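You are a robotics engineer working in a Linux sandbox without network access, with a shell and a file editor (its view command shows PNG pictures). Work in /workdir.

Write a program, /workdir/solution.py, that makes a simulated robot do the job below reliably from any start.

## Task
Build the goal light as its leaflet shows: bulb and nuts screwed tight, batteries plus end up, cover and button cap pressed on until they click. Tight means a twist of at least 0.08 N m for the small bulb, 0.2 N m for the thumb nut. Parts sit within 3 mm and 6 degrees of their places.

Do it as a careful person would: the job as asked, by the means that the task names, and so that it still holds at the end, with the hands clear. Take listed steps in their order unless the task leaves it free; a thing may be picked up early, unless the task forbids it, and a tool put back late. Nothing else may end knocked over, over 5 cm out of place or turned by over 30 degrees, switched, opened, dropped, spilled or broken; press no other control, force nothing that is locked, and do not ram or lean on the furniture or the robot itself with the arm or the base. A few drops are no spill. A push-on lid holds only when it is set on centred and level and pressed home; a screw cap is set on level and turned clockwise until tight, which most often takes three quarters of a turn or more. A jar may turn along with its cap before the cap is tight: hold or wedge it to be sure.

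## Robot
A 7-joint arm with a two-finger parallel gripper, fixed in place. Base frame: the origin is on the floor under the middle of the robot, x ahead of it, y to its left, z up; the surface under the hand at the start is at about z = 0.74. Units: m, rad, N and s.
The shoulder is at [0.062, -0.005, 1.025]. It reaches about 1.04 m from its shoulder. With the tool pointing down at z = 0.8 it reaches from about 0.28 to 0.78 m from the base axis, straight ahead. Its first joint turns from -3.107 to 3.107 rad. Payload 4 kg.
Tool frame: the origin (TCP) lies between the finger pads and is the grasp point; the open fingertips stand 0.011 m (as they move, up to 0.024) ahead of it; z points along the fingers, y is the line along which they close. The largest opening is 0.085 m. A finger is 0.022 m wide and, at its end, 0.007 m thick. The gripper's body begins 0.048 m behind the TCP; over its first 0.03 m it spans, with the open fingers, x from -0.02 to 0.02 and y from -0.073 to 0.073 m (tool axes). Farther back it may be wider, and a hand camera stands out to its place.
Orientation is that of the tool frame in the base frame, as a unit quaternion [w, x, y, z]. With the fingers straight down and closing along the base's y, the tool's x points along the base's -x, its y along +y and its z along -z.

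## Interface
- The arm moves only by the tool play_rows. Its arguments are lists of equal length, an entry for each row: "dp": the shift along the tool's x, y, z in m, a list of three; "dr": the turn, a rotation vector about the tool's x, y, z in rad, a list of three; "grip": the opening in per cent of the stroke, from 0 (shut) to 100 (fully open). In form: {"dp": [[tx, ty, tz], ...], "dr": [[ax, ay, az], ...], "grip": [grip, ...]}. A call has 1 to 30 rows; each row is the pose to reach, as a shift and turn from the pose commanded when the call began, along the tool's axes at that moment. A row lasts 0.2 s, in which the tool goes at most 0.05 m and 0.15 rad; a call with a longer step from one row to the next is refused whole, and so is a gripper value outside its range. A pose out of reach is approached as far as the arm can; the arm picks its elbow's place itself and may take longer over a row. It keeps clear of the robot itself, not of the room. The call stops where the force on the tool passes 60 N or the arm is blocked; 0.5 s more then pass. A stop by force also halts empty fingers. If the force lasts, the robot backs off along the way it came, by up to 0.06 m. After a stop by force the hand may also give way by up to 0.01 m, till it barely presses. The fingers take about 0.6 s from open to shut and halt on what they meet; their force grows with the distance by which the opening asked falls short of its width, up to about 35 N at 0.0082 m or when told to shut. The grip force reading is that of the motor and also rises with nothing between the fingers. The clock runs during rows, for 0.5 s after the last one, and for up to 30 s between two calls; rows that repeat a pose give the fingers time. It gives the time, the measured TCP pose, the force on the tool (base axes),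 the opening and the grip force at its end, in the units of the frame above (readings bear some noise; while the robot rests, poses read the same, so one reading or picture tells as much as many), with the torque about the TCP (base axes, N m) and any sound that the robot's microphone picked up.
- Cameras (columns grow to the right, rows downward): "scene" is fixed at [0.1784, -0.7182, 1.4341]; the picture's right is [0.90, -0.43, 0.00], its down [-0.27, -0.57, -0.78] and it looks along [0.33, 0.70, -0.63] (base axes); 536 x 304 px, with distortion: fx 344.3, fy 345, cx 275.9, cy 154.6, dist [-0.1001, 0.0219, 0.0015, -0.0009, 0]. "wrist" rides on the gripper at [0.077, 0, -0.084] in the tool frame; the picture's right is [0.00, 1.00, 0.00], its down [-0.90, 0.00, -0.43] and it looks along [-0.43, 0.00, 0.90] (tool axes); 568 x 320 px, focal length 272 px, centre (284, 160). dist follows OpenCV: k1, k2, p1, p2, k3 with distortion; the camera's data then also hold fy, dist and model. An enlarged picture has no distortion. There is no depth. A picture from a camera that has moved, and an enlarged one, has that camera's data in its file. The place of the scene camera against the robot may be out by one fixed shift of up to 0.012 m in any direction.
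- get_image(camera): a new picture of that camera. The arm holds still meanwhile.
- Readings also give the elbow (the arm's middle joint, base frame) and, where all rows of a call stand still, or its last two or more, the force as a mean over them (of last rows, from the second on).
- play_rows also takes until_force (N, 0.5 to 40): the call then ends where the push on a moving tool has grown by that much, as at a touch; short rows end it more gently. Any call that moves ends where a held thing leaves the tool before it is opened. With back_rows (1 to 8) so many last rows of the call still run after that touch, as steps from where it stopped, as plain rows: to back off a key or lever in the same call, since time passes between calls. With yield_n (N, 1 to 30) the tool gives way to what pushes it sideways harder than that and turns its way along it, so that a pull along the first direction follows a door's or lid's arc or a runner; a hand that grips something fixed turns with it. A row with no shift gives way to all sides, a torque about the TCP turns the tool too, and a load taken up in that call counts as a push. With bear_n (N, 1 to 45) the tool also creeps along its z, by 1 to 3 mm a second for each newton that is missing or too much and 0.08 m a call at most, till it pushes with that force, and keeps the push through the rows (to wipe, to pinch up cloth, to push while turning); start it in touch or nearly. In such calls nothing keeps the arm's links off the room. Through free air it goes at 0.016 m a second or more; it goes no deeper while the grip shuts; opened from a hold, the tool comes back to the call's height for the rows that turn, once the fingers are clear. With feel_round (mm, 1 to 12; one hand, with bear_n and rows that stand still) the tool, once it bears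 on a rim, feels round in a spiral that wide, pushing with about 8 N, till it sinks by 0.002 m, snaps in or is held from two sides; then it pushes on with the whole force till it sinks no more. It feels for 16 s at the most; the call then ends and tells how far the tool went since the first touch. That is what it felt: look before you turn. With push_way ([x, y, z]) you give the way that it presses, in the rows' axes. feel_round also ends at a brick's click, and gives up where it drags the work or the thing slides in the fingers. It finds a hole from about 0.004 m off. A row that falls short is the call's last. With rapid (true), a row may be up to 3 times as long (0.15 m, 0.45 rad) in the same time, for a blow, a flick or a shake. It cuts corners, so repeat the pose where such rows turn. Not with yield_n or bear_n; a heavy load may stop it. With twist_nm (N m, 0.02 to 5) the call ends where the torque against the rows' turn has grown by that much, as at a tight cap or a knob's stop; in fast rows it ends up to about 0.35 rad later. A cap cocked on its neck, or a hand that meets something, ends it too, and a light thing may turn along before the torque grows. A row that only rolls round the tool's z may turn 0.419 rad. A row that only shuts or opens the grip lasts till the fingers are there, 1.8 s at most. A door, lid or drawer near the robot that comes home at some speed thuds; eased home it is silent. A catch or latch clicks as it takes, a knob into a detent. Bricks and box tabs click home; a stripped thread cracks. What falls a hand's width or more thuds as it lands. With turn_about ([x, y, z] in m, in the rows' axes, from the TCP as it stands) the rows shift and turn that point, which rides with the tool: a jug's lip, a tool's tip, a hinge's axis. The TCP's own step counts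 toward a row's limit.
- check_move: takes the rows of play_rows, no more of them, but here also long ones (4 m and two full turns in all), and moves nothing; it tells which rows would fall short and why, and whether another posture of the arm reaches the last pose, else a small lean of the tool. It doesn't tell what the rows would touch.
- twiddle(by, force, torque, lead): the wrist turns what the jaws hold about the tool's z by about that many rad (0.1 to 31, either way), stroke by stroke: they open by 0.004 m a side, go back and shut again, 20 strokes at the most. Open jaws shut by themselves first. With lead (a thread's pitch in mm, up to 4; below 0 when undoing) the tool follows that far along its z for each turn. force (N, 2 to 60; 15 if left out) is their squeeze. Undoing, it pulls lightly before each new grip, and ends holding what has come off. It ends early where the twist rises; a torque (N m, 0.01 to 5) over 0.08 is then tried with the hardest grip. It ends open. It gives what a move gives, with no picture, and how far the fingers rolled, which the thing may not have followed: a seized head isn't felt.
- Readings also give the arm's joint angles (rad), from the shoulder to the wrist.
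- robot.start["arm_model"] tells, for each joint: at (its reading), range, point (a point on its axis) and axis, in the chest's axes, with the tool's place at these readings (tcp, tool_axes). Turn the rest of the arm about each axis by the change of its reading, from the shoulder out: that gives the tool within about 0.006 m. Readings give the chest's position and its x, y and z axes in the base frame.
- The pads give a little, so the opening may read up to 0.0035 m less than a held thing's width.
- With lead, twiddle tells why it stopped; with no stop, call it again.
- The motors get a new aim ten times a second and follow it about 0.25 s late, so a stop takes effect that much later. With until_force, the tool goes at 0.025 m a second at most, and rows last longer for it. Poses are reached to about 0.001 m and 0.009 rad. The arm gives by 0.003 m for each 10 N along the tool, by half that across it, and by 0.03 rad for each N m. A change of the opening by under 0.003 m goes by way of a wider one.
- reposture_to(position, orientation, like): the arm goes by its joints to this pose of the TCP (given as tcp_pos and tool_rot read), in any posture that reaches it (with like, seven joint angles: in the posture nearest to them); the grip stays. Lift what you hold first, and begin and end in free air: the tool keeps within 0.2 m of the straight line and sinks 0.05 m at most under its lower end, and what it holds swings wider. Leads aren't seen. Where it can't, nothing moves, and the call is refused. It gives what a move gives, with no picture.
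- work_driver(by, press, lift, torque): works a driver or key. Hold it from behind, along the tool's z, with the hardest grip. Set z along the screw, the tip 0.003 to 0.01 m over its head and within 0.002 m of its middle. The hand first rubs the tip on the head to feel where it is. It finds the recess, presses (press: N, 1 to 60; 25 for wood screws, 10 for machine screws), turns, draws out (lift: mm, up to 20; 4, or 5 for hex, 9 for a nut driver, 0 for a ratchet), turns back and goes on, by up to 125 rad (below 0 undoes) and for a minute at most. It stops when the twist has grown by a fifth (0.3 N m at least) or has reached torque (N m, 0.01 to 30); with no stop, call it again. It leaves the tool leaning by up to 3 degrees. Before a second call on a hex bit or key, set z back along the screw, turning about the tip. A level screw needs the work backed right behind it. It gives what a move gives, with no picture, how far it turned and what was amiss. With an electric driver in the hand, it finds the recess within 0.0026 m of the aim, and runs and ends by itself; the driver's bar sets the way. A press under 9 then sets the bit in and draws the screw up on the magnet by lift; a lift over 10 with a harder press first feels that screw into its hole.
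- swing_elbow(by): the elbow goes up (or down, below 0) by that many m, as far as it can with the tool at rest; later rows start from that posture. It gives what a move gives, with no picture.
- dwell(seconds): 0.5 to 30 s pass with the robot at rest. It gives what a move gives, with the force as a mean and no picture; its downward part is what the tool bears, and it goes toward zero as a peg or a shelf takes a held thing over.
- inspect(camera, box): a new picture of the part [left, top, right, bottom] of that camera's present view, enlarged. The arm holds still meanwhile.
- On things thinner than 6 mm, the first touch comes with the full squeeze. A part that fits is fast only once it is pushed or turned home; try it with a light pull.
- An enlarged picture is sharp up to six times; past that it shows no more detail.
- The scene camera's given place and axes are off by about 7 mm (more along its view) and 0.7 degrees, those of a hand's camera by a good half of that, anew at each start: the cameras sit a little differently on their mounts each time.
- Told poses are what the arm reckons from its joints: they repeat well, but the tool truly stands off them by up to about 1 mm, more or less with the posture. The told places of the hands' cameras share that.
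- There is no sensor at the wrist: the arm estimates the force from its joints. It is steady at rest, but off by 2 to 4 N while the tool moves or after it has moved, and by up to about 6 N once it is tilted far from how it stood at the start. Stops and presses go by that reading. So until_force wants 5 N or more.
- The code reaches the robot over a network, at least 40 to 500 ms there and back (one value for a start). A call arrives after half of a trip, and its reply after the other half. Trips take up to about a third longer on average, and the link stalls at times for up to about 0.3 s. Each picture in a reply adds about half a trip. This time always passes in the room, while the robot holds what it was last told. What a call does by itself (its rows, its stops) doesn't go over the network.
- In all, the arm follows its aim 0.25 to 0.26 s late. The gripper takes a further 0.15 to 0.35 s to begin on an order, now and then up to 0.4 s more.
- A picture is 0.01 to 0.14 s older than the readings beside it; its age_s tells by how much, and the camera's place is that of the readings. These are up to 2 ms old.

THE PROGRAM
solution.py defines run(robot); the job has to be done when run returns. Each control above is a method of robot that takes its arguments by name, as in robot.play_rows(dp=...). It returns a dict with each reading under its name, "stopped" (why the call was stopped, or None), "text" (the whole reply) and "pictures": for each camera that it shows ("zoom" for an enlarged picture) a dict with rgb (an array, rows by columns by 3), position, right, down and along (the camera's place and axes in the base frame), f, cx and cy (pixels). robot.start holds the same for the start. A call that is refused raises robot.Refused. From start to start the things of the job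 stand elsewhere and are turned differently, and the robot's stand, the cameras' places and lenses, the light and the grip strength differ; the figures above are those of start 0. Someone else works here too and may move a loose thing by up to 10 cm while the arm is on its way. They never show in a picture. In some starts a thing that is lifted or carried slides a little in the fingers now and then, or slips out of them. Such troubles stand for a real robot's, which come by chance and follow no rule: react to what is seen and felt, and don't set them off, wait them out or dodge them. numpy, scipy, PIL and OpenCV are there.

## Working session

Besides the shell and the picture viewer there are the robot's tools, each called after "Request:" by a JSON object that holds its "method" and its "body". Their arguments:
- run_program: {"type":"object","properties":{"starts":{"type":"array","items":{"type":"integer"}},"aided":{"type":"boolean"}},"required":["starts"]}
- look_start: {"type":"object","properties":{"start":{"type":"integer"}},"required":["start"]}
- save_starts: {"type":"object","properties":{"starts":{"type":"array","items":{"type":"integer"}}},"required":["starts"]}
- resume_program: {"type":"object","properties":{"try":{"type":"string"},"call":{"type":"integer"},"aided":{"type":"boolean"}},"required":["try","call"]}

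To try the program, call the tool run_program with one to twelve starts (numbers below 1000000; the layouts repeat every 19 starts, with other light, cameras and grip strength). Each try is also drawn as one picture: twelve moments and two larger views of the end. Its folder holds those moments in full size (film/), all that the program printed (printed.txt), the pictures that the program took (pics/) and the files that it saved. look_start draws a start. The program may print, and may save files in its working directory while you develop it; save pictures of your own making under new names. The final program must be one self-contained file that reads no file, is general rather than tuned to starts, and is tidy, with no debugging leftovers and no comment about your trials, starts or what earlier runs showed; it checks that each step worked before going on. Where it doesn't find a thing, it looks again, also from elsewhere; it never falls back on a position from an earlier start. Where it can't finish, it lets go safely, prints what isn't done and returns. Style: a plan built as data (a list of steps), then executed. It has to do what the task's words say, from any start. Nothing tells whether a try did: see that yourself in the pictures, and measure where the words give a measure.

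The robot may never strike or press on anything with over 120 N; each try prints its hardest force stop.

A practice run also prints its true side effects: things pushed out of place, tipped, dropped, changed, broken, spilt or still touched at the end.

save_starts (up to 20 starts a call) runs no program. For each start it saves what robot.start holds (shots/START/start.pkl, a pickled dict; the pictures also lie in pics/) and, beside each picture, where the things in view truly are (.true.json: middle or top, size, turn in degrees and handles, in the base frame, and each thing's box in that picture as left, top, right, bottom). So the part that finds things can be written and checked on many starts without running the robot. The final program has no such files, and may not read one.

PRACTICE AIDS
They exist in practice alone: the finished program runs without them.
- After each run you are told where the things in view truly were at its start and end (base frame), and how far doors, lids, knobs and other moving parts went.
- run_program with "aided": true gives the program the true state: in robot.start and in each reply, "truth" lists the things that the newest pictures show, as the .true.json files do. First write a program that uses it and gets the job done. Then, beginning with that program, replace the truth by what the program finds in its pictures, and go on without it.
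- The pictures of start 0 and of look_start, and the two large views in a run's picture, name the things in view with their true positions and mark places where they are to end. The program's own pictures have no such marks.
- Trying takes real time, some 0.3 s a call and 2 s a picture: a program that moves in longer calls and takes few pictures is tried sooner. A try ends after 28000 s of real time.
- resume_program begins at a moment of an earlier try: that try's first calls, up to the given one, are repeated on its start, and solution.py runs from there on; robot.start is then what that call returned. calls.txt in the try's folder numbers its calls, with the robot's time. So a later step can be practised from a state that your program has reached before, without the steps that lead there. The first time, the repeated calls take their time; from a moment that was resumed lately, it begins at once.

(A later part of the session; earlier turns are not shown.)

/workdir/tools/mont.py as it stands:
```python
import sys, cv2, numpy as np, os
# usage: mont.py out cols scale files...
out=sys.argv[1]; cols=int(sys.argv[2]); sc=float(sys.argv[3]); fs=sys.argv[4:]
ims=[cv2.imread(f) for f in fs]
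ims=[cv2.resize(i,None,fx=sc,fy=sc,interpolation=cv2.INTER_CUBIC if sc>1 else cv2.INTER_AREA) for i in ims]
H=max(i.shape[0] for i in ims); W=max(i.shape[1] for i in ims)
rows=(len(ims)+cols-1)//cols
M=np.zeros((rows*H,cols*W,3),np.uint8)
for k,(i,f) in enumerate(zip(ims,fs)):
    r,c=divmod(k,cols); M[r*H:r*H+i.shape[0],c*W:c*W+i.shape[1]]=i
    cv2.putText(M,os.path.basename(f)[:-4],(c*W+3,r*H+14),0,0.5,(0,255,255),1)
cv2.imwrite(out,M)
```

```bash
cd /workdir; head -40 runs/006_start0/printed.txt; cat > tools/dump.py <<'E'
import pickle,cv2,os,sys,shutil
out=pickle.load(open(sys.argv[1],'rb'))
shutil.rmtree('view/c',ignore_errors=True); os.makedirs('view/c')
for k,(n,p,q,c) in enumerate(out):
    cv2.imwrite(f"view/c/{k:02d}_{n.replace(' ','_')}.png",c['rgb'][:,:,::-1])
E
python3 tools/dump.py runs/006_start0/close.pkl; python3 tools/mont.py view/a.png 3 1.0 view/c/0*.png view/c/1[0-7]*.png
```

```text
t: 7.8
tcp_pos: [0.4502, -0.0, 1.1001]
tool_rot: [0.001, 1.0, 0.0, 0.001]
force: [-0.7, 0.7, 1.1]
moment: [-0.14, -0.09, -0.1]
opening: 0.0852
grip_force: 0.0
joint angles: [-0.051, 0.185, -0.061, 1.478, 0.012, 1.477, -0.009]
elbow: [0.1371, -0.009, 1.4381]
chest position: [-0.0, -0.0001, 1.0248]
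chest axes: [[1.0, 0.0, 0.0], [0.0, 1.0, 0.0], [0.0, 0.0, 1.0]]
go [0.45 0.   1.2 ] err mm [-0.1 -0.3 -0.2] mrad [ 4. -2.  2.] q [-0.04  0.2  -0.05  1.14  0.01  1.8  -0.  ] F [-0.7, 1.7, -1.2] 
go [0.6 0.  1.2] err mm [-1.9 -1.2  0. ] mrad [ -0. -22.   0.] q [-0.06  0.66 -0.22  0.41  0.16  2.05 -0.04] F [-0.3, 1.1, -0.5] 
go [0.55 0.   1.1 ] err mm [-1.4  0.8  1. ] mrad [-4. 22.  0.] q [-0.13  0.46 -0.25  1.1   0.11  1.62 -0.08] F [-0.2, 1.1, -0.6] 
go [0.571 0.04  0.939] err mm [ 0.6  0.7 -0.7] mrad [-2.  8. -2.] q [-0.06  0.59 -0.23  1.41  0.14  1.16 -0.19] F [-0.2, 0.7, -0.2] 
go [0.571 0.04  0.939] err mm [-0.4 -0.6  1. ] mrad [ 4. -6. -2.] q [-0.07  0.58 -0.23  1.43  0.13  1.14 -0.18] F [-0.6, 1.8, 0.8] 
go [0.571 0.04  0.939] err mm [ 0.7  0.4 -0.5] mrad [ 0.  6. -2.] q [-0.08  0.59 -0.25  1.42  0.15  1.16 -0.2 ] F [0.0, 2.3, -0.5] 
go [ 0.601 -0.11   0.954] err mm [-0.3  0.5 -0. ] mrad [-6. -2.  2.] q [-0.32  0.66 -0.22  1.24  0.15  1.26  0.1 ] F [0.0, -0.1, 1.7] 
go [ 0.536 -0.11   0.939] err mm [ 0.2 -0.8 -0.1] mrad [ 4. -6.  2.] q [-0.38  0.53 -0.23  1.52  0.13  1.1   0.13] F [-0.1, 1.1, 1.9] 
go [0.571 0.11  0.939] err mm [0.7 0.7 0.1] mrad [4. 6. 0.] q [ 0.06  0.62 -0.26  1.37  0.16  1.18 -0.33] F [0.0, 2.1, -0.3] 
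go [ 0.571 -0.03   0.939] err mm [-0.5 -0.9  0.8] mrad [-0. -6.  2.] q [-0.21  0.58 -0.24  1.43  0.14  1.14 -0.05] F [-0.7, 0.4, -0.2] 
go [0.57  0.039 0.939] err mm [ 0.5  0.3 -0.5] mrad [-6.  3. -6.] q [ 0.16  0.57  0.13  1.44 -0.07  1.14 -1.59] F [-0.3, 1.1, 0.3] 
go [0.57  0.039 0.939] err mm [ 0.5  0.  -0.5] mrad [ 3. -3.  6.] q [ 0.15  0.56  0.12  1.44 -0.08  1.14 -1.58] F [0.5, 1.3, 1.3] 
go [0.57  0.039 0.939] err mm [-1.1  0.4  0.3] mrad [ 0.  3. -1.] q [ 0.15  0.56  0.13  1.44 -0.08  1.15 -1.58] F [-2.0, 0.7, -1.1] 
go [ 0.6   -0.111  0.954] err mm [ 0.2 -0.8 -0.5] mrad [ 1.  4. -1.] q [-0.12  0.65  0.16  1.24 -0.1   1.26 -1.3 ] F [0.6, 1.0, 0.1] 
go [ 0.535 -0.111  0.939] err mm [-0.2  0.   0.5] mrad [-1. -4.  0.] q [-0.13  0.51  0.16  1.54 -0.09  1.1  -1.26] F [-0.5, 0.4, 1.1] 
go [0.57  0.109 0.939] err mm [ 0.   0.9 -0.2] mrad [-4. -1.  0.] q [ 0.28  0.59  0.11  1.4  -0.06  1.16 -1.73] F [0.1, 1.5, 0.8] 
go [ 0.57  -0.031  0.939] err mm [ 0.4 -0.5 -0.2] mrad [8. 3. 3.] q [ 0.01  0.57  0.13  1.44 -0.09  1.15 -1.43] F [-0.3, 2.2, 0.7] 
go [ 0.57   -0.0849  0.9345] err mm [-0.1  0.   0.5] mrad [-4. -2. -7.] q [-0.5   0.76 -0.05  1.28 -0.5   1.41 -0.96] F [0.4, 0.7, 1.0] 
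go [ 0.57   -0.0849  0.9345] err mm [-0.4 -0.6 -0.6] mrad [6. 3. 1.] q [-0.5   0.77 -0.05  1.26 -0.5   1.43 -0.96] F [0.9, 1.5, -0.3] 
go [ 0.57   -0.0849  0.9345] err mm [ 0.7  0.6 -0.3] mrad [3. 1. 5.] q [-0.5   0.77 -0.05  1.26 -0.5   1.43 -0.96] F [-0.3, 0.1, 0.5] 
go [ 0.6    -0.2349  0.9495] err mm [-1.   0.3  1.8] mrad [-10.  -3.   4.] q [-0.65  1.04 -0.01  0.63 -0.47  1.83 -0.96] F [0.2, 2.5, 1.1] 
go [ 0.535  -0.2349  0.9345] err mm [0.1 1.  0.3] mrad [ 6. -1. -8.] q [-0.72  0.89 -0.    1.   -0.45  1.66 -0.81] F [-0.9, 1.5, 2.3] 
go [ 0.57   -0.0149  0.9345] err mm [-0.6 -0.6 -0.5] mrad [-10.   1.   2.] q [-0.4   0.7  -0.08  1.39 -0.52  1.3  -1.03] F [0.2, 0.9, 0.8] 
go [ 0.57   -0.1549  0.9345] err mm [ 0.3 -0.5 -2.2] mrad [ 9. -3.  1.] q [-0.6   0.85 -0.04  1.1  -0.48  1.55 -0.9 ] F [1.3, 1.0, 1.1] 
go [0.592  0.04   1.0058] err mm [-0.1  0.2  0.1] mrad [-4.  4. -2.] q [-0.07  0.59 -0.26  1.2   0.15  1.38 -0.18] F [-0.3, 0.8, 1.2] 
go [0.592  0.04   1.0058] err mm [-0.2  0.2  0.1] mrad [ 4. -0.  6.] q [-0.08  0.58 -0.27  1.2   0.14  1.37 -0.17] F [-0.1, -0.1, -0.4] 
go [0.592  0.04   1.0058] err mm [-0.1  0.4  0.2] mrad [-4.  4. -2.] q [-0.07  0.59 -0.26  1.2   0.15  1.38 -0.18] F [0.7, 0.3, -0.9] 
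go [ 0.622  -0.11    1.0208] err mm [0.6 1.  1.2] mrad [-2. -8.  0.] q [-0.3   0.67 -0.23  0.99  0.14  1.49  0.11] F [-1.7, 1.4, 1.9] 
go [ 0.557  -0.11    1.0058] err mm [ 0.  -1.2 -1.4] mrad [4. 6. 0.] q [-0.36  0.53 -0.24  1.3   0.12  1.33  0.13] F [-0.2, 2.0, 1.1] 
```

View /workdir/view/a.png

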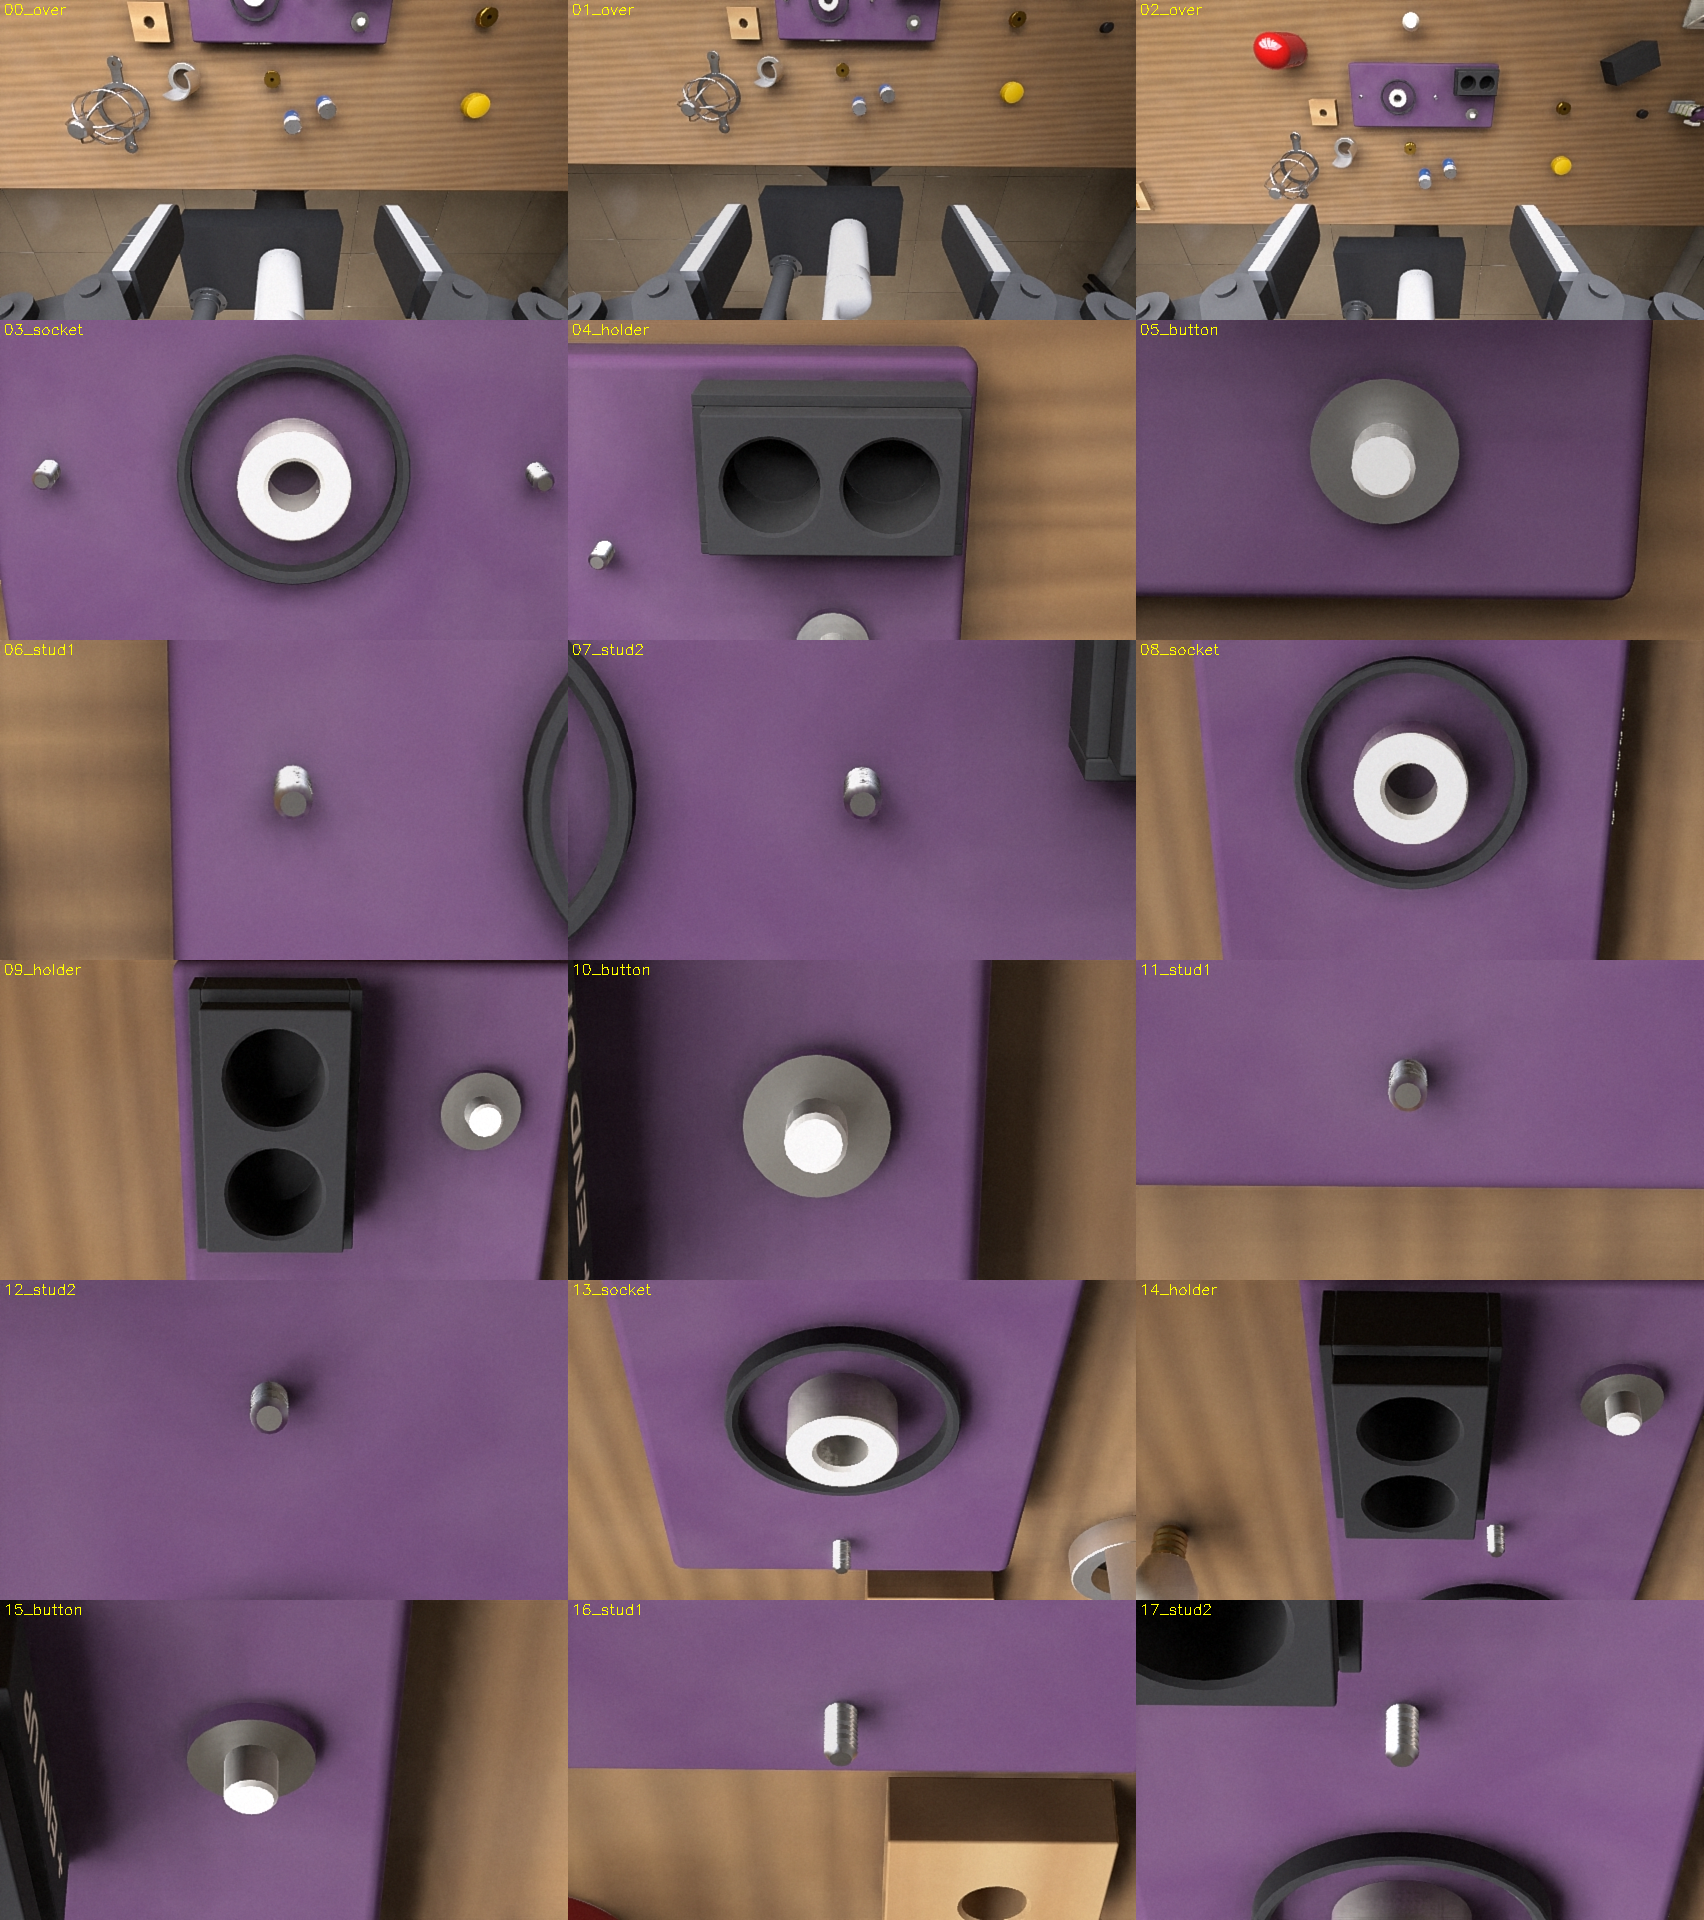

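```bash
cd /workdir; cat > tools/geo.py <<'E'
import numpy as np, cv2, pickle
from scipy.spatial.transform import Rotation as Rot
from scipy.optimize import least_squares
class View:
    def __init__(s,c,cal=np.zeros(6)):
        s.c=c; s.rgb=c['rgb']; s.f,s.cx,s.cy=c['f'],c['cx'],c['cy']
        s.A0=np.array([c['right'],c['down'],c['along']]); s.p0=np.array(c['position']); s.set(cal)
        s.img=cv2.GaussianBlur(s.rgb.astype(np.float32),(0,0),0.8)
    def set(s,cal):
        s.pos=s.p0+s.A0.T@cal[:3]; s.A=Rot.from_rotvec(cal[3:6]).as_matrix()@s.A0
    def proj(s,P):
        d=(np.asarray(P)-s.pos)@s.A.T
        return d[...,:2]/d[...,2:]*s.f+[s.cx-0.5,s.cy-0.5]
    def onto(s,uv,z):
        uv=np.asarray(uv,float); d=np.concatenate([(uv-[s.cx-0.5,s.cy-0.5])/s.f,np.ones(uv.shape[:-1]+(1,))],-1)@s.A
        return s.pos+d*((z-s.pos[2])/d[...,2:])
    def edges(s,uv,n,w):
        k=np.arange(-w-1,w+1.01,0.5); t=np.stack([-n[:,1],n[:,0]],1); prof=0
        for o in (-1.5,0,1.5):
            q=(uv[:,None]+k[None,:,None]*n[:,None]+o*t[:,None]).astype(np.float32)
            prof=prof+cv2.remap(s.img,q[...,0],q[...,1],cv2.INTER_LINEAR,borderMode=cv2.BORDER_REPLICATE)/3
        g=np.linalg.norm(prof[:,2:]-prof[:,:-2],axis=2); k=k[1:-1]
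        pk=(g[:,1:-1]>=g[:,2:])&(g[:,1:-1]>g[:,:-2])
        sc=g[:,1:-1]*pk*np.exp(-0.5*(k[1:-1]/w*1.3)**2); j=sc.argmax(1)+1; i=np.arange(len(uv))
        a,b,c=g[i,j-1],g[i,j],g[i,j+1]
        off=k[j]+0.25*(a-c)/np.minimum(a-2*b+c,-1e-6)
        H,W=s.rgb.shape[:2]
        ok=(sc.max(1)>3)&(uv[:,0]>3)&(uv[:,0]<W-4)&(uv[:,1]>3)&(uv[:,1]<H-4)
        return off,ok,b
def circ(x,y,z,r,n=60,a0=0,a1=2*np.pi):
    a=a0+(np.arange(n)+0.5)/n*(a1-a0)
    return np.stack([x+r*np.cos(a),y+r*np.sin(a),np.full(n,z)],1),np.stack([-np.sin(a),np.cos(a),0*a],1)
def line(a,b,n=20):
    a=np.array(a,float);b=np.array(b,float);t=(np.arange(n)+0.5)/n
    return a+t[:,None]*(b-a),np.tile((b-a)/np.linalg.norm(b-a),(n,1))
def cat(L): return np.vstack([l[0] for l in L]),np.vstack([l[1] for l in L])
def fit(views,model,x0,ws=(8,5,3,2,2),prior=None,verbose=True):
    """model(x,k,view)->(P,T); may set the view's calibration"""
    x=np.array(x0,float)
    for w in ws:
        D=[]
        for k,v in enumerate(views):
            P,T=model(x,k,v); uv=v.proj(P); t=v.proj(P+1e-4*T)-uv; t/=np.linalg.norm(t,axis=1,keepdims=True)
            n=np.stack([-t[:,1],t[:,0]],1); off,ok,g=v.edges(uv,n,w); D.append((uv+n*off[:,None],n,ok))
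        def res(x):
            r=[]
            for k,(v,(q,n,ok)) in enumerate(zip(views,D)):
                P,T=model(x,k,v); r.append((((v.proj(P)-q)*n).sum(1))[ok])
            if prior: r.append(prior(x))
            return np.concatenate(r)
        s=least_squares(res,x,loss='cauchy',f_scale=max(0.5,w/4),x_scale=1e-3,diff_step=None,max_nfev=15); x=s.x
        if verbose: print('w',w,'n',len(s.fun),'med',np.median(abs(s.fun)).round(3))
    return x
def draw(v,P,sc=2,col=(0,255,0)):
    im=cv2.resize(v.rgb,None,fx=sc,fy=sc,interpolation=cv2.INTER_CUBIC)
    for u in (v.proj(P)+0.5)*sc-0.5: cv2.circle(im,(int(round(u[0])),int(round(u[1]))),1,col,-1)
    return im
def sheet(ims,cols,fn):
    H=max(i.shape[0] for i in ims); W=max(i.shape[1] for i in ims); rows=(len(ims)+cols-1)//cols
    M=np.zeros((rows*H,cols*W,3),np.uint8)
    for k,i in enumerate(ims):
        r,c=divmod(k,cols); M[r*H:r*H+i.shape[0],c*W:c*W+i.shape[1]]=i
    cv2.imwrite(fn,M[:,:,::-1])
E
cat > tools/cal0.py <<'E'
import sys; sys.path.insert(0,'tools')
from geo import *
import json
for s in range(19):
    d=pickle.load(open(f'shots/{s}/start.pkl','rb')); q=d['tool_rot']; R=Rot.from_quat([*q[1:],q[0]]).as_matrix(); c=d['pictures']['wrist']
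    if s<6: print((R.T@(c['position']-d['tcp_pos'])).round(4),(R.T@c['along']).round(4))
log=pickle.load(open('runs/006_start0/close.pkl','rb'))
# triangulate the white tops
def centroid(c):
    m=(c['rgb'].min(2)>190).astype(np.uint8); m=cv2.morphologyEx(m,cv2.MORPH_OPEN,np.ones((5,5)))
    cs,_=cv2.findContours(m,cv2.RETR_EXTERNAL,cv2.CHAIN_APPROX_NONE)
    if not cs: return None
    k=max(cs,key=cv2.contourArea); return np.array(cv2.fitEllipse(k)[0])
obs=[(n,View(c),centroid(c)) for n,p,q,c in log if n in('socket','button')]
obs=[o for o in obs if o[2] is not None]
def res(x):
    r=[]
    for n,v,u in obs:
        v.set(x[:6]); r.append(v.proj(x[6:9] if n=='socket' else x[9:12])-u)
    return np.concatenate(r+[x[:3]/0.004,x[3:6]/0.007])
s=least_squares(res,np.r_[np.zeros(6),0.57,0.04,0.78,0.535,-0.11,0.78],x_scale=1e-3,loss='soft_l1')
print(s.x.round(5)); print([o[0] for o in obs]); print(s.fun.round(1))
E
python3 tools/cal0.py
```

```text
[ 0.0752 -0.0002 -0.0846] [-0.4313 -0.0015  0.9022]
[ 0.0753  0.0011 -0.0848] [-4.308e-01 -8.000e-04  9.025e-01]
[ 0.0753 -0.0011 -0.0849] [-4.308e-01  5.000e-04  9.024e-01]
[ 0.0782  0.0006 -0.0847] [-0.432  -0.0012  0.9019]
[ 0.0753  0.0011 -0.085 ] [-0.4281  0.0014  0.9038]
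[ 0.0781 -0.0012 -0.0849] [-4.297e-01 -2.000e-04  9.029e-01]
[ 8.7000e-04  8.5000e-04  2.5000e-04  1.4200e-03 -8.4500e-03 -6.8000e-04
  5.7225e-01  3.4500e-02  7.8357e-01  5.4030e-01 -1.0746e-01  7.8114e-01]
['socket', 'button', 'socket', 'button', 'socket', 'button', 'socket', 'button', 'socket', 'button', 'socket', 'button']
[ 0.3  2.   0.7 -1.3 -0.5 -0.3 -0.2  0.3 -0.9  0.   0.9  1.6 -0.8  0.2
  0.8 -0.1  1.   0.5 -1.7 -0.1 -1.7 -0.6  0.5 -0.6  0.2  0.2  0.1  0.2
 -1.2 -0.1]
```

```bash
cd /workdir; cat > tools/cal1.py <<'E'
import sys; sys.path.insert(0,'tools')
from geo import *
np.set_printoptions(suppress=True,linewidth=200)
log=pickle.load(open('runs/006_start0/close.pkl','rb'))
cal=np.array([8.7e-04,8.5e-04,2.5e-04,1.42e-03,-8.45e-03,-6.8e-04])
V=[(n,View(c,cal)) for n,p,q,c in log]
# rectified views with a mm grid
def rect(v,c,z,half,ppm=8):
    n=int(2*half*1e3*ppm); a=(np.arange(n)+0.5-n/2)/ppm/1e3
    X,Y=np.meshgrid(c[0]+a,c[1]-a); uv=v.proj(np.stack([X,Y,np.full_like(X,z)],-1)).astype(np.float32)
    im=cv2.remap(v.rgb,uv[...,0],uv[...,1],cv2.INTER_CUBIC); im=(255*(im/255.)**0.7).astype(np.uint8)
    for k in range(-int(half*100),int(half*100)+1):
        p=int(n/2+k*10*ppm); 
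        ov=im.copy(); cv2.line(ov,(p,0),(p,n),(0,255,0),1); cv2.line(ov,(0,p),(n,p),(0,255,0),1); im=cv2.addWeighted(ov,0.35,im,0.65,0)
    return im
S=[0.5722,0.0345]
ims=[rect(V[k][1],S,z,0.04,6) for z in (0.7836,0.773) for k in (3,8,13)]
ims+=[rect(V[k][1],[0.602,-0.1075],0.798,0.04,6) for k in (4,9,14)]
sheet(ims,3,'view/a.png')
E
python3 tools/cal1.py
```

```text
(no output)
```

View /workdir/view/a.png

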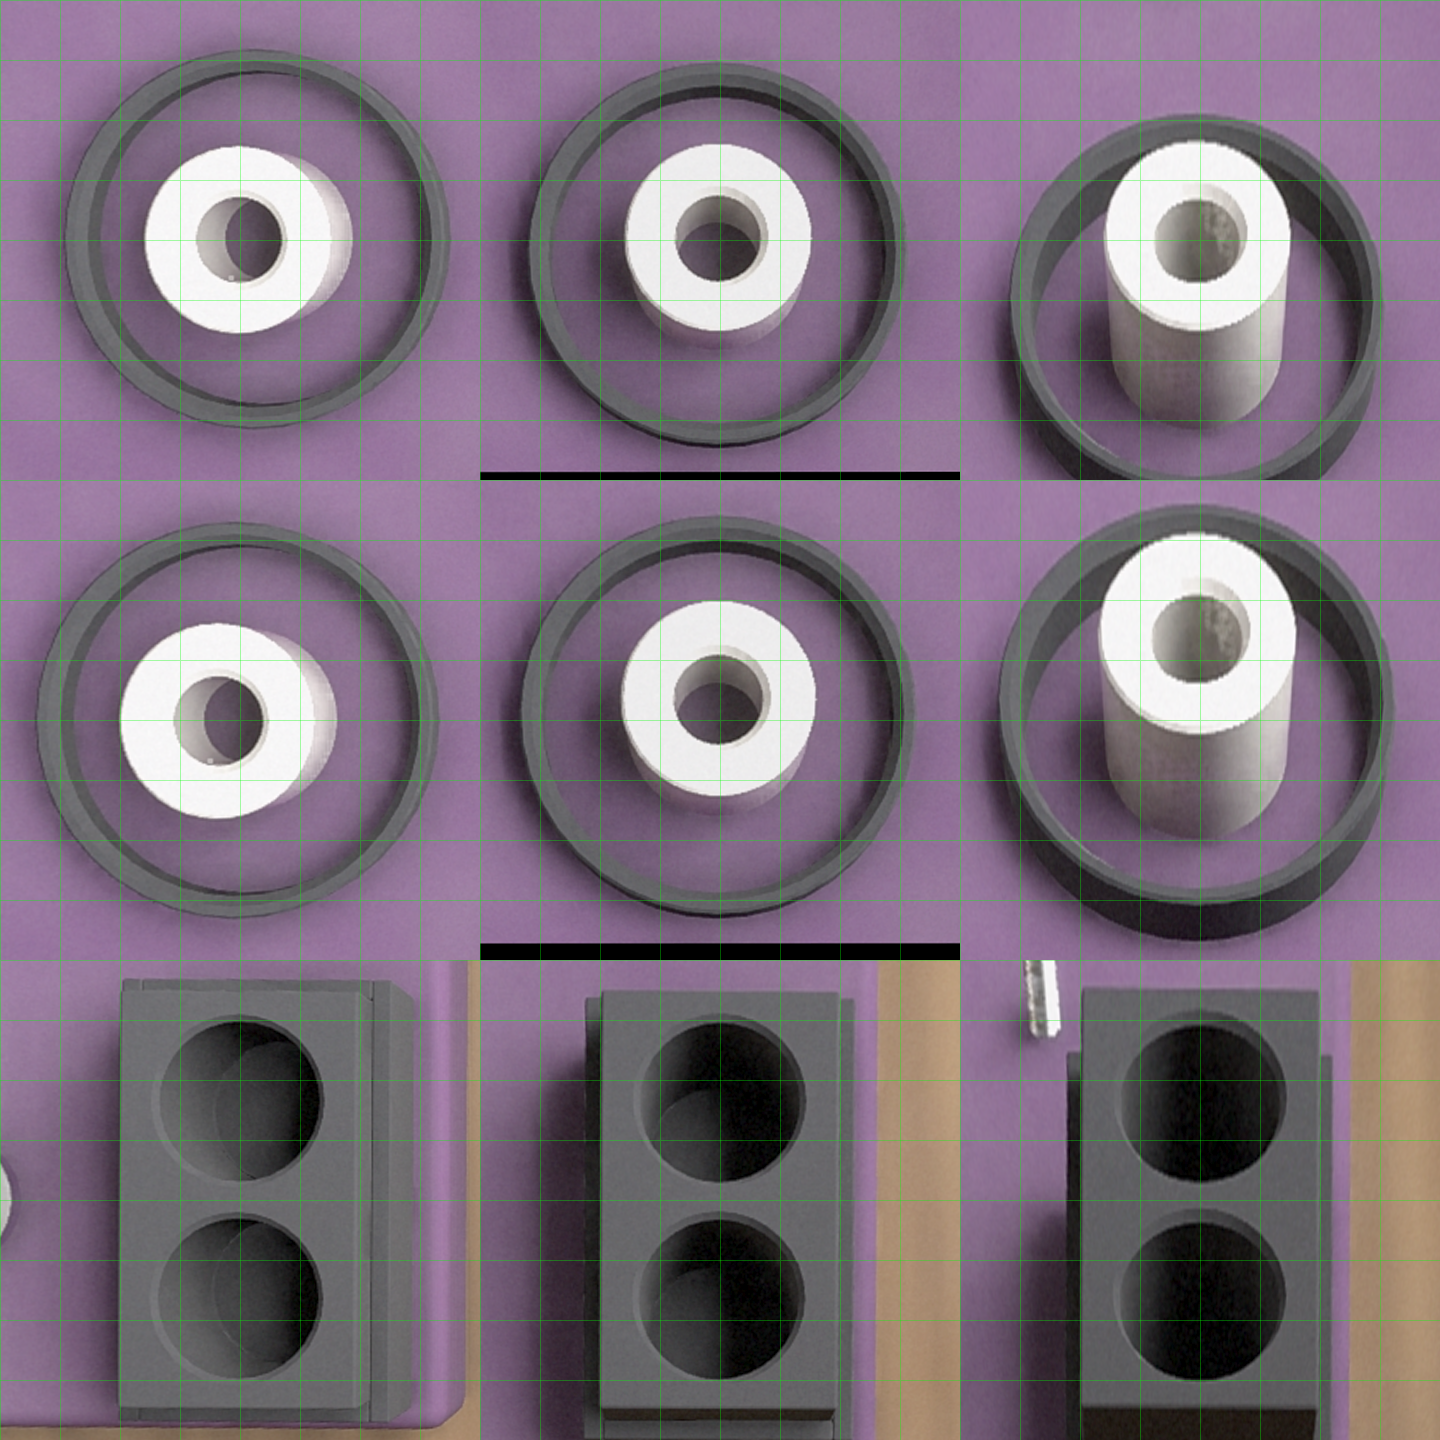

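```bash
cd /workdir; cat > tools/cal2.py <<'E'
import sys; sys.path.insert(0,'tools')
from geo import *
np.set_printoptions(suppress=True,linewidth=200)
log=pickle.load(open('runs/006_start0/close.pkl','rb'))[3:]
cal=np.array([8.7e-04,8.5e-04,2.5e-04,1.42e-03,-8.45e-03,-6.8e-04])
names=[l[0] for l in log]; V=[View(l[3],cal) for l in log]
D=dict(sx=.5722,sy=.0345,sz=.7836,sr=.0155,rr=.033,rz=.773,bx=.5403,by=-.1075,bz=.7811,br=.0046,dr=.012,dz=.772,hx=.6022,hy=-.1075,hz=.798,hw=.0198,hl=.0348,ho=.0165,hr=.0145,s1x=.5722,s1y=.1025,s2x=.5722,s2y=-.0335,tz=.782,tr=.002)
K=list(D)
def model(x,k,v):
    v.set(x[:6]); d=dict(zip(K,x[6:])); n=names[k]; L=[]
    def far(cx,cy,z,r,span=1.4,n=40):
        a=np.arctan2(cy-v.pos[1],cx-v.pos[0]); return circ(cx,cy,z,r,n,a-span,a+span)
    if n=='socket':
        L+=[circ(d['sx'],d['sy'],d['sz'],d['sr']),far(d['sx'],d['sy'],d['rz'],d['rr'])]
    if n=='button':
        L+=[far(d['bx'],d['by'],d['bz'],d['br'],3.14),far(d['bx'],d['by'],d['dz'],d['dr'],3.14)]
    if n=='holder':
        c=[(d['hx']+a*d['hw'],d['hy']+b*d['hl'],d['hz']) for a,b in((1,1),(1,-1),(-1,-1),(-1,1))]
        L+=[line(c[i],c[(i+1)%4]) for i in range(4)]
        for s in(-1,1):
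            a=np.arctan2(d['hy']-v.pos[1],d['hx']-v.pos[0])+np.pi; L+=[circ(d['hx'],d['hy']+s*d['ho'],d['hz'],d['hr'],30,a-1,a+1)]
    if n=='stud1': L+=[circ(d['s1x'],d['s1y'],d['tz'],d['tr'],20)]
    if n=='stud2': L+=[circ(d['s2x'],d['s2y'],d['tz'],d['tr'],20)]
    return cat(L)
x=fit(V,model,np.r_[cal,list(D.values())],ws=(6,4,3,2,2))
print(x[:6].round(5)); print({k:round(float(v)*1e3,2) for k,v in zip(K,x[6:])})
sheet([draw(v,model(x,k,v)[0],1) for k,v in list(enumerate(V))[:15]],3,'view/a.png')
E
python3 tools/cal2.py
```

```text
w 6 n 2047 med 0.579
w 4 n 2050 med 0.535
w 3 n 2026 med 0.47
w 2 n 1993 med 0.402
w 2 n 1985 med 0.406
[ 0.00042  0.00062  0.00085  0.00115 -0.01079  0.00521]
{'sx': 571.96, 'sy': 34.49, 'sz': 784.07, 'sr': 15.42, 'rr': 32.54, 'rz': 775.77, 'bx': 539.89, 'by': -107.71, 'bz': 780.65, 'br': 4.98, 'dr': 11.98, 'dz': 772.52, 'hx': 602.13, 'hy': -107.68, 'hz': 798.2, 'hw': 19.78, 'hl': 34.74, 'ho': 16.54, 'hr': 13.89, 's1x': 572.85, 's1y': 103.31, 's2x': 572.0, 's2y': -33.98, 'tz': 780.94, 'tr': 1.95}
```

View /workdir/view/a.png

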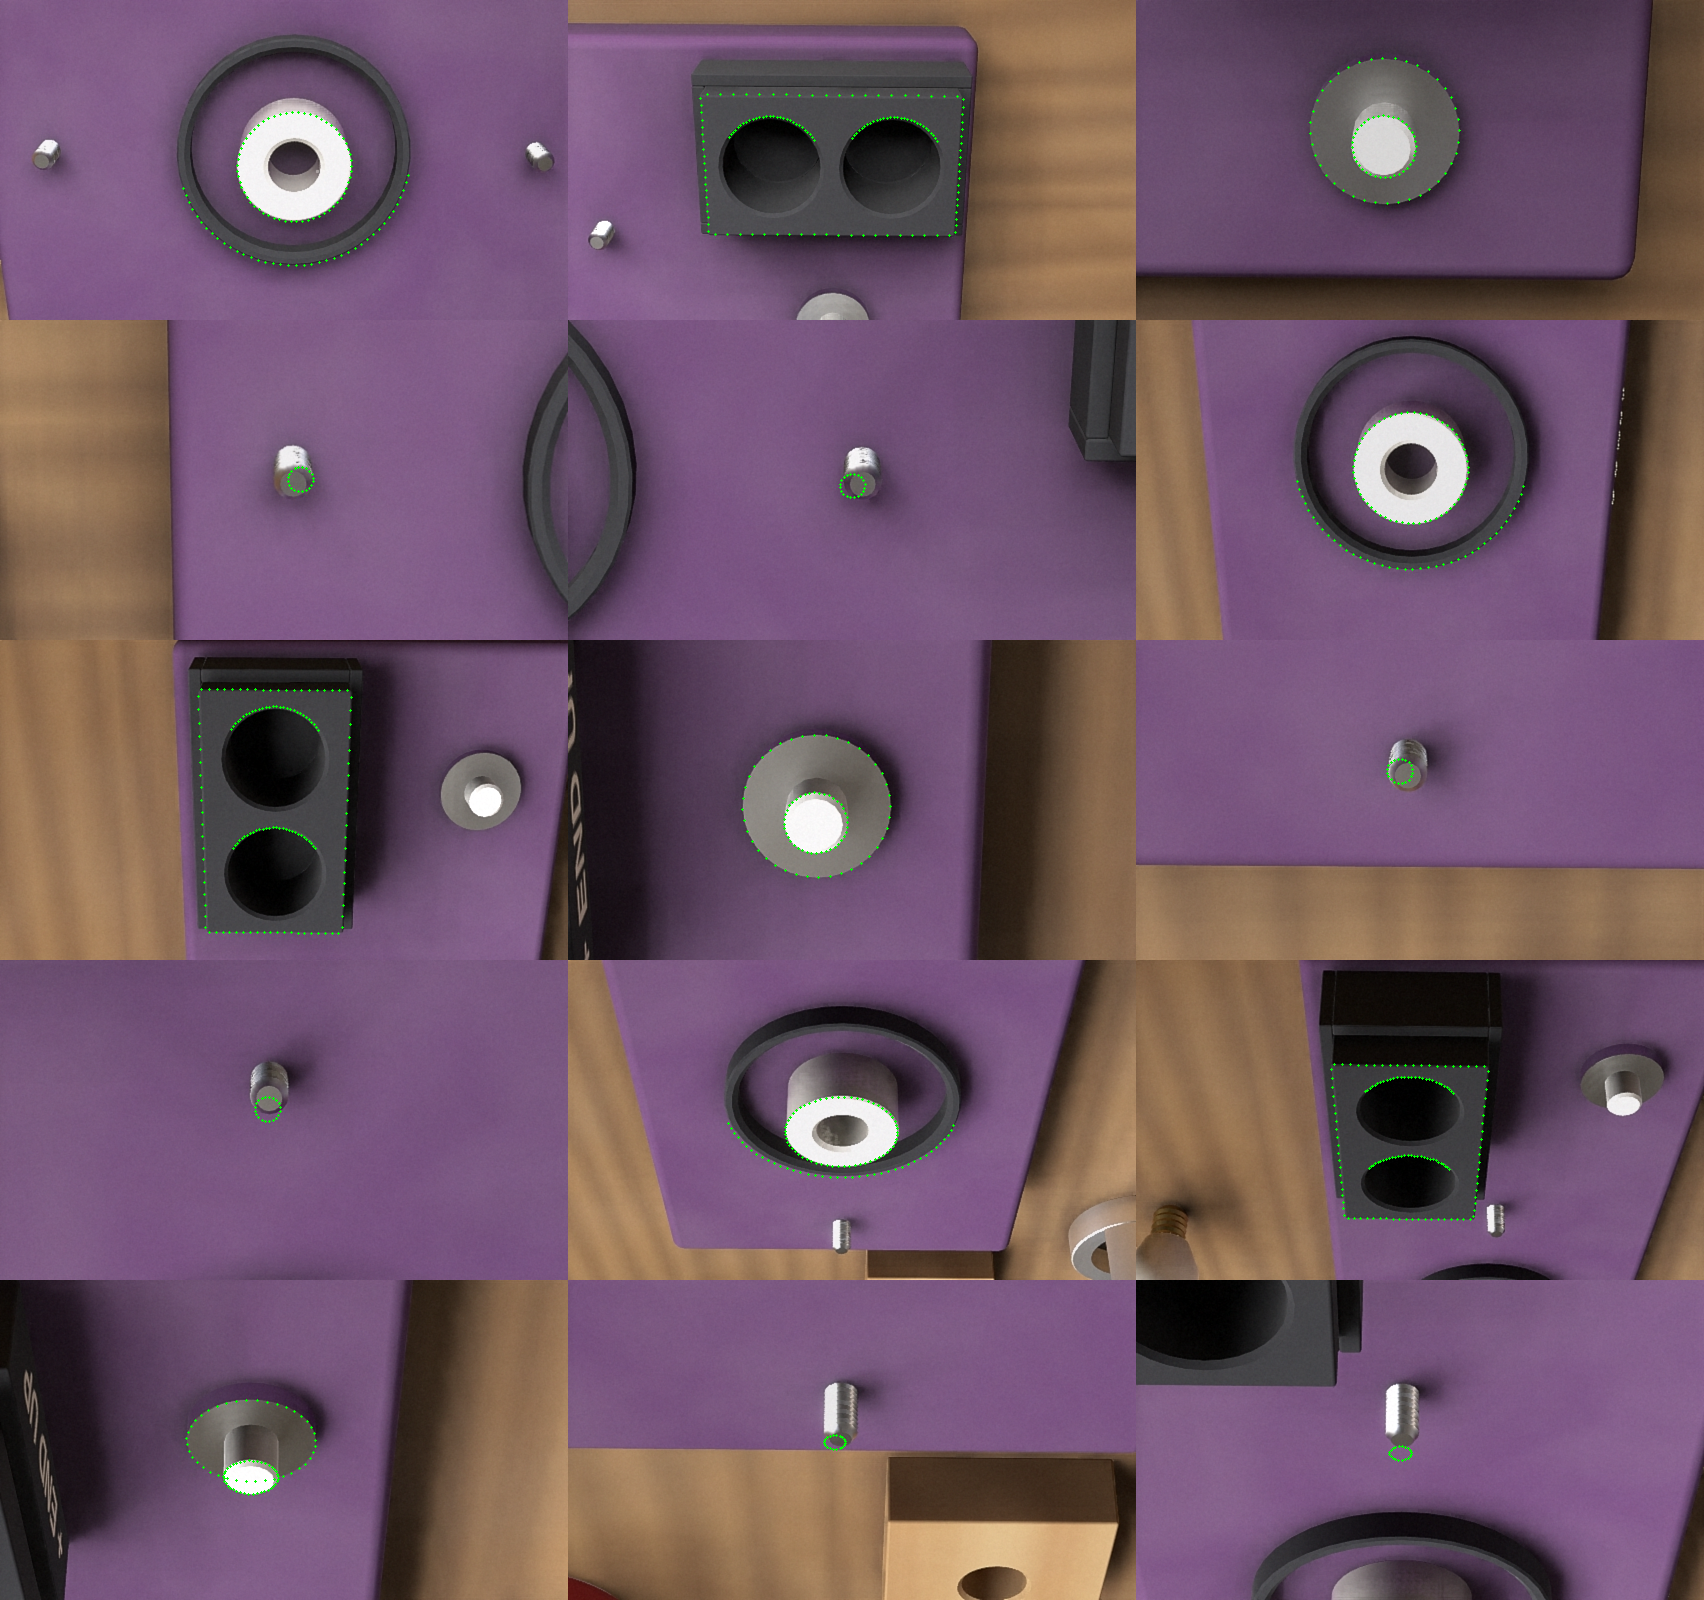

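```bash
cd /workdir; cat > tools/cal3.py <<'E'
import sys; sys.path.insert(0,'tools')
from geo import *
np.set_printoptions(suppress=True,linewidth=200)
log=pickle.load(open('runs/006_start0/close.pkl','rb'))[3:]
cal=np.array([ 0.00042,  0.00062,  0.00085,  0.00115, -0.01079,  0.00521])
names=[l[0] for l in log]; V=[View(l[3],cal) for l in log]
D=dict(ax=0,ay=0,sx=.572,sy=.0345,sz=.784,sr=.0155,rr=.0325,rz=.7757,bx=.540,by=-.1075,bz=.7807,br=.005,dr=.012,dz=.7725,hx=.602,hy=-.1075,hz=.798,hw=.0198,hl=.0348,ho=.0165,hr=.014,s1x=.572,s1y=.1045,s2x=.572,s2y=-.0355,tz=.781,tr=.002)
K=list(D)
def model(x,k,v):
    v.set(x[:6]); d=dict(zip(K,x[6:])); n=names[k]; L=[]
    Q=Rot.from_rotvec([d['ax'],d['ay'],0]).as_matrix(); t=np.array(log[k][1]); v.pos=t+Q@(v.pos-t); v.A=v.A@Q.T
    def far(cx,cy,z,r,span=1.4,n=40):
        a=np.arctan2(cy-v.pos[1],cx-v.pos[0]); return circ(cx,cy,z,r,n,a-span,a+span)
    if n=='socket':
        L+=[circ(d['sx'],d['sy'],d['sz'],d['sr']),far(d['sx'],d['sy'],d['rz'],d['rr'])]
    if n=='button':
        L+=[far(d['bx'],d['by'],d['bz'],d['br'],3.14),far(d['bx'],d['by'],d['dz'],d['dr'],3.14)]
    if n=='holder':
        c=[(d['hx']+a*d['hw'],d['hy']+b*d['hl'],d['hz']) for a,b in((1,1),(1,-1),(-1,-1),(-1,1))]
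        L+=[line(c[i],c[(i+1)%4]) for i in range(4)]
        for s in(-1,1):
            a=np.arctan2(d['hy']-v.pos[1],d['hx']-v.pos[0])+np.pi; L+=[circ(d['hx'],d['hy']+s*d['ho'],d['hz'],d['hr'],30,a-1,a+1)]
    if n=='stud1': L+=[circ(d['s1x'],d['s1y'],d['tz'],d['tr'],20)]
    if n=='stud2': L+=[circ(d['s2x'],d['s2y'],d['tz'],d['tr'],20)]
    return cat(L)
x=fit(V,model,np.r_[cal,list(D.values())],ws=(6,4,3,2,2))
print(x[:6].round(5)); print({k:round(float(v)*1e3,2) for k,v in zip(K,x[6:])})
# per view residual shift
for k,v in enumerate(V):
    def m(y,_,v):
        P,T=model(x,k,v); return P+[y[0],y[1],0],T
    print(names[k],(fit([v],m,[0,0],ws=(3,2),verbose=False)*1e3).round(2),end='; ')
    if k%5==4: print()
for k in (1,2,6,7,16,17):
    v=V[k]; model(x,k,v)
    im=v.rgb.astype(int); m=(im[...,2]>im[...,1]+8)
    pts=[]
    for u in range(20,550,60):
        j=np.nonzero(np.diff(cv2.medianBlur(m.astype(np.uint8),7)[:,u].astype(int)))[0]
        if len(j): pts+=[v.onto([u,j[0]+.5],0.767)[:2],v.onto([u,j[-1]+.5],0.767)[:2]]
    print(k,np.round(pts[:4],4).tolist())
E
python3 tools/cal3.py
```

```text
w 6 n 2129 med 0.437
w 4 n 2143 med 0.388
w 3 n 2142 med 0.365
w 2 n 2129 med 0.333
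w 2 n 2127 med 0.339
[ 0.00027  0.00112  0.00137 -0.00146 -0.0112   0.00463]
{'ax': 2.41, 'ay': 2.4, 'sx': 571.52, 'sy': 34.96, 'sz': 783.75, 'sr': 15.46, 'rr': 32.6, 'rz': 775.06, 'bx': 539.52, 'by': -107.22, 'bz': 780.38, 'br': 4.99, 'dr': 11.96, 'dz': 772.18, 'hx': 601.77, 'hy': -107.1, 'hz': 798.05, 'hw': 19.76, 'hl': 34.72, 'ho': 16.45, 'hr': 13.97, 's1x': 571.4, 's1y': 104.82, 's2x': 571.47, 's2y': -35.14, 'tz': 779.18, 'tr': 1.97}
socket [0.39 0.07]; holder [0.04 0.16]; button [-0.11  0.05]; stud1 [-0.09 -0.02]; stud2 [ 0.   -0.01]; 
socket [0.1  0.03]; holder [-0.04  0.15]; button [-0.01 -0.14]; stud1 [-0.11 -0.01]; stud2 [-0.05  0.24]; 
socket [-0.17 -0.04]; holder [-0.02 -0.04]; button [0.03 0.04]; stud1 [0.12 0.15]; stud2 [-0.07  0.01]; 
socket [ 0.01 -0.2 ]; holder [-0.02  0.01]; button [0.05 0.12]; stud1 [0.02 0.02]; stud2 [ 0.17 -0.26]; 
socket [-0.11  0.04]; holder [-0.04  0.03]; button [ 0.07 -0.05]; stud1 [ 0.16 -0.07]; stud2 [-0.02 -0.01]; 
socket [-0.01 -0.05]; holder [ 0.06 -0.09]; button [-0.05  0.05]; stud1 [0.1  0.05]; stud2 [0.11 0.05]; 
1 [[0.6343, -0.037], [0.6343, -0.037], [0.6344, -0.0542], [0.6344, -0.0542]]
2 [[0.5124, -0.0683], [0.5124, -0.0683], [0.5125, -0.0785], [0.5125, -0.0785]]
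6 [[0.623, -0.1451], [0.6258, -0.0602], [0.6059, -0.1454], [0.6063, -0.0585]]
7 [[0.5474, -0.1151], [0.5476, -0.0966], [0.5377, -0.1178], [0.5376, -0.0938]]
16 [[0.6349, -0.0376], [0.5655, -0.0315], [0.635, -0.0548], [0.635, -0.0548]]
17 [[0.5127, -0.0581], [0.5127, -0.0581], [0.5126, -0.0708], [0.5126, -0.0708]]
```

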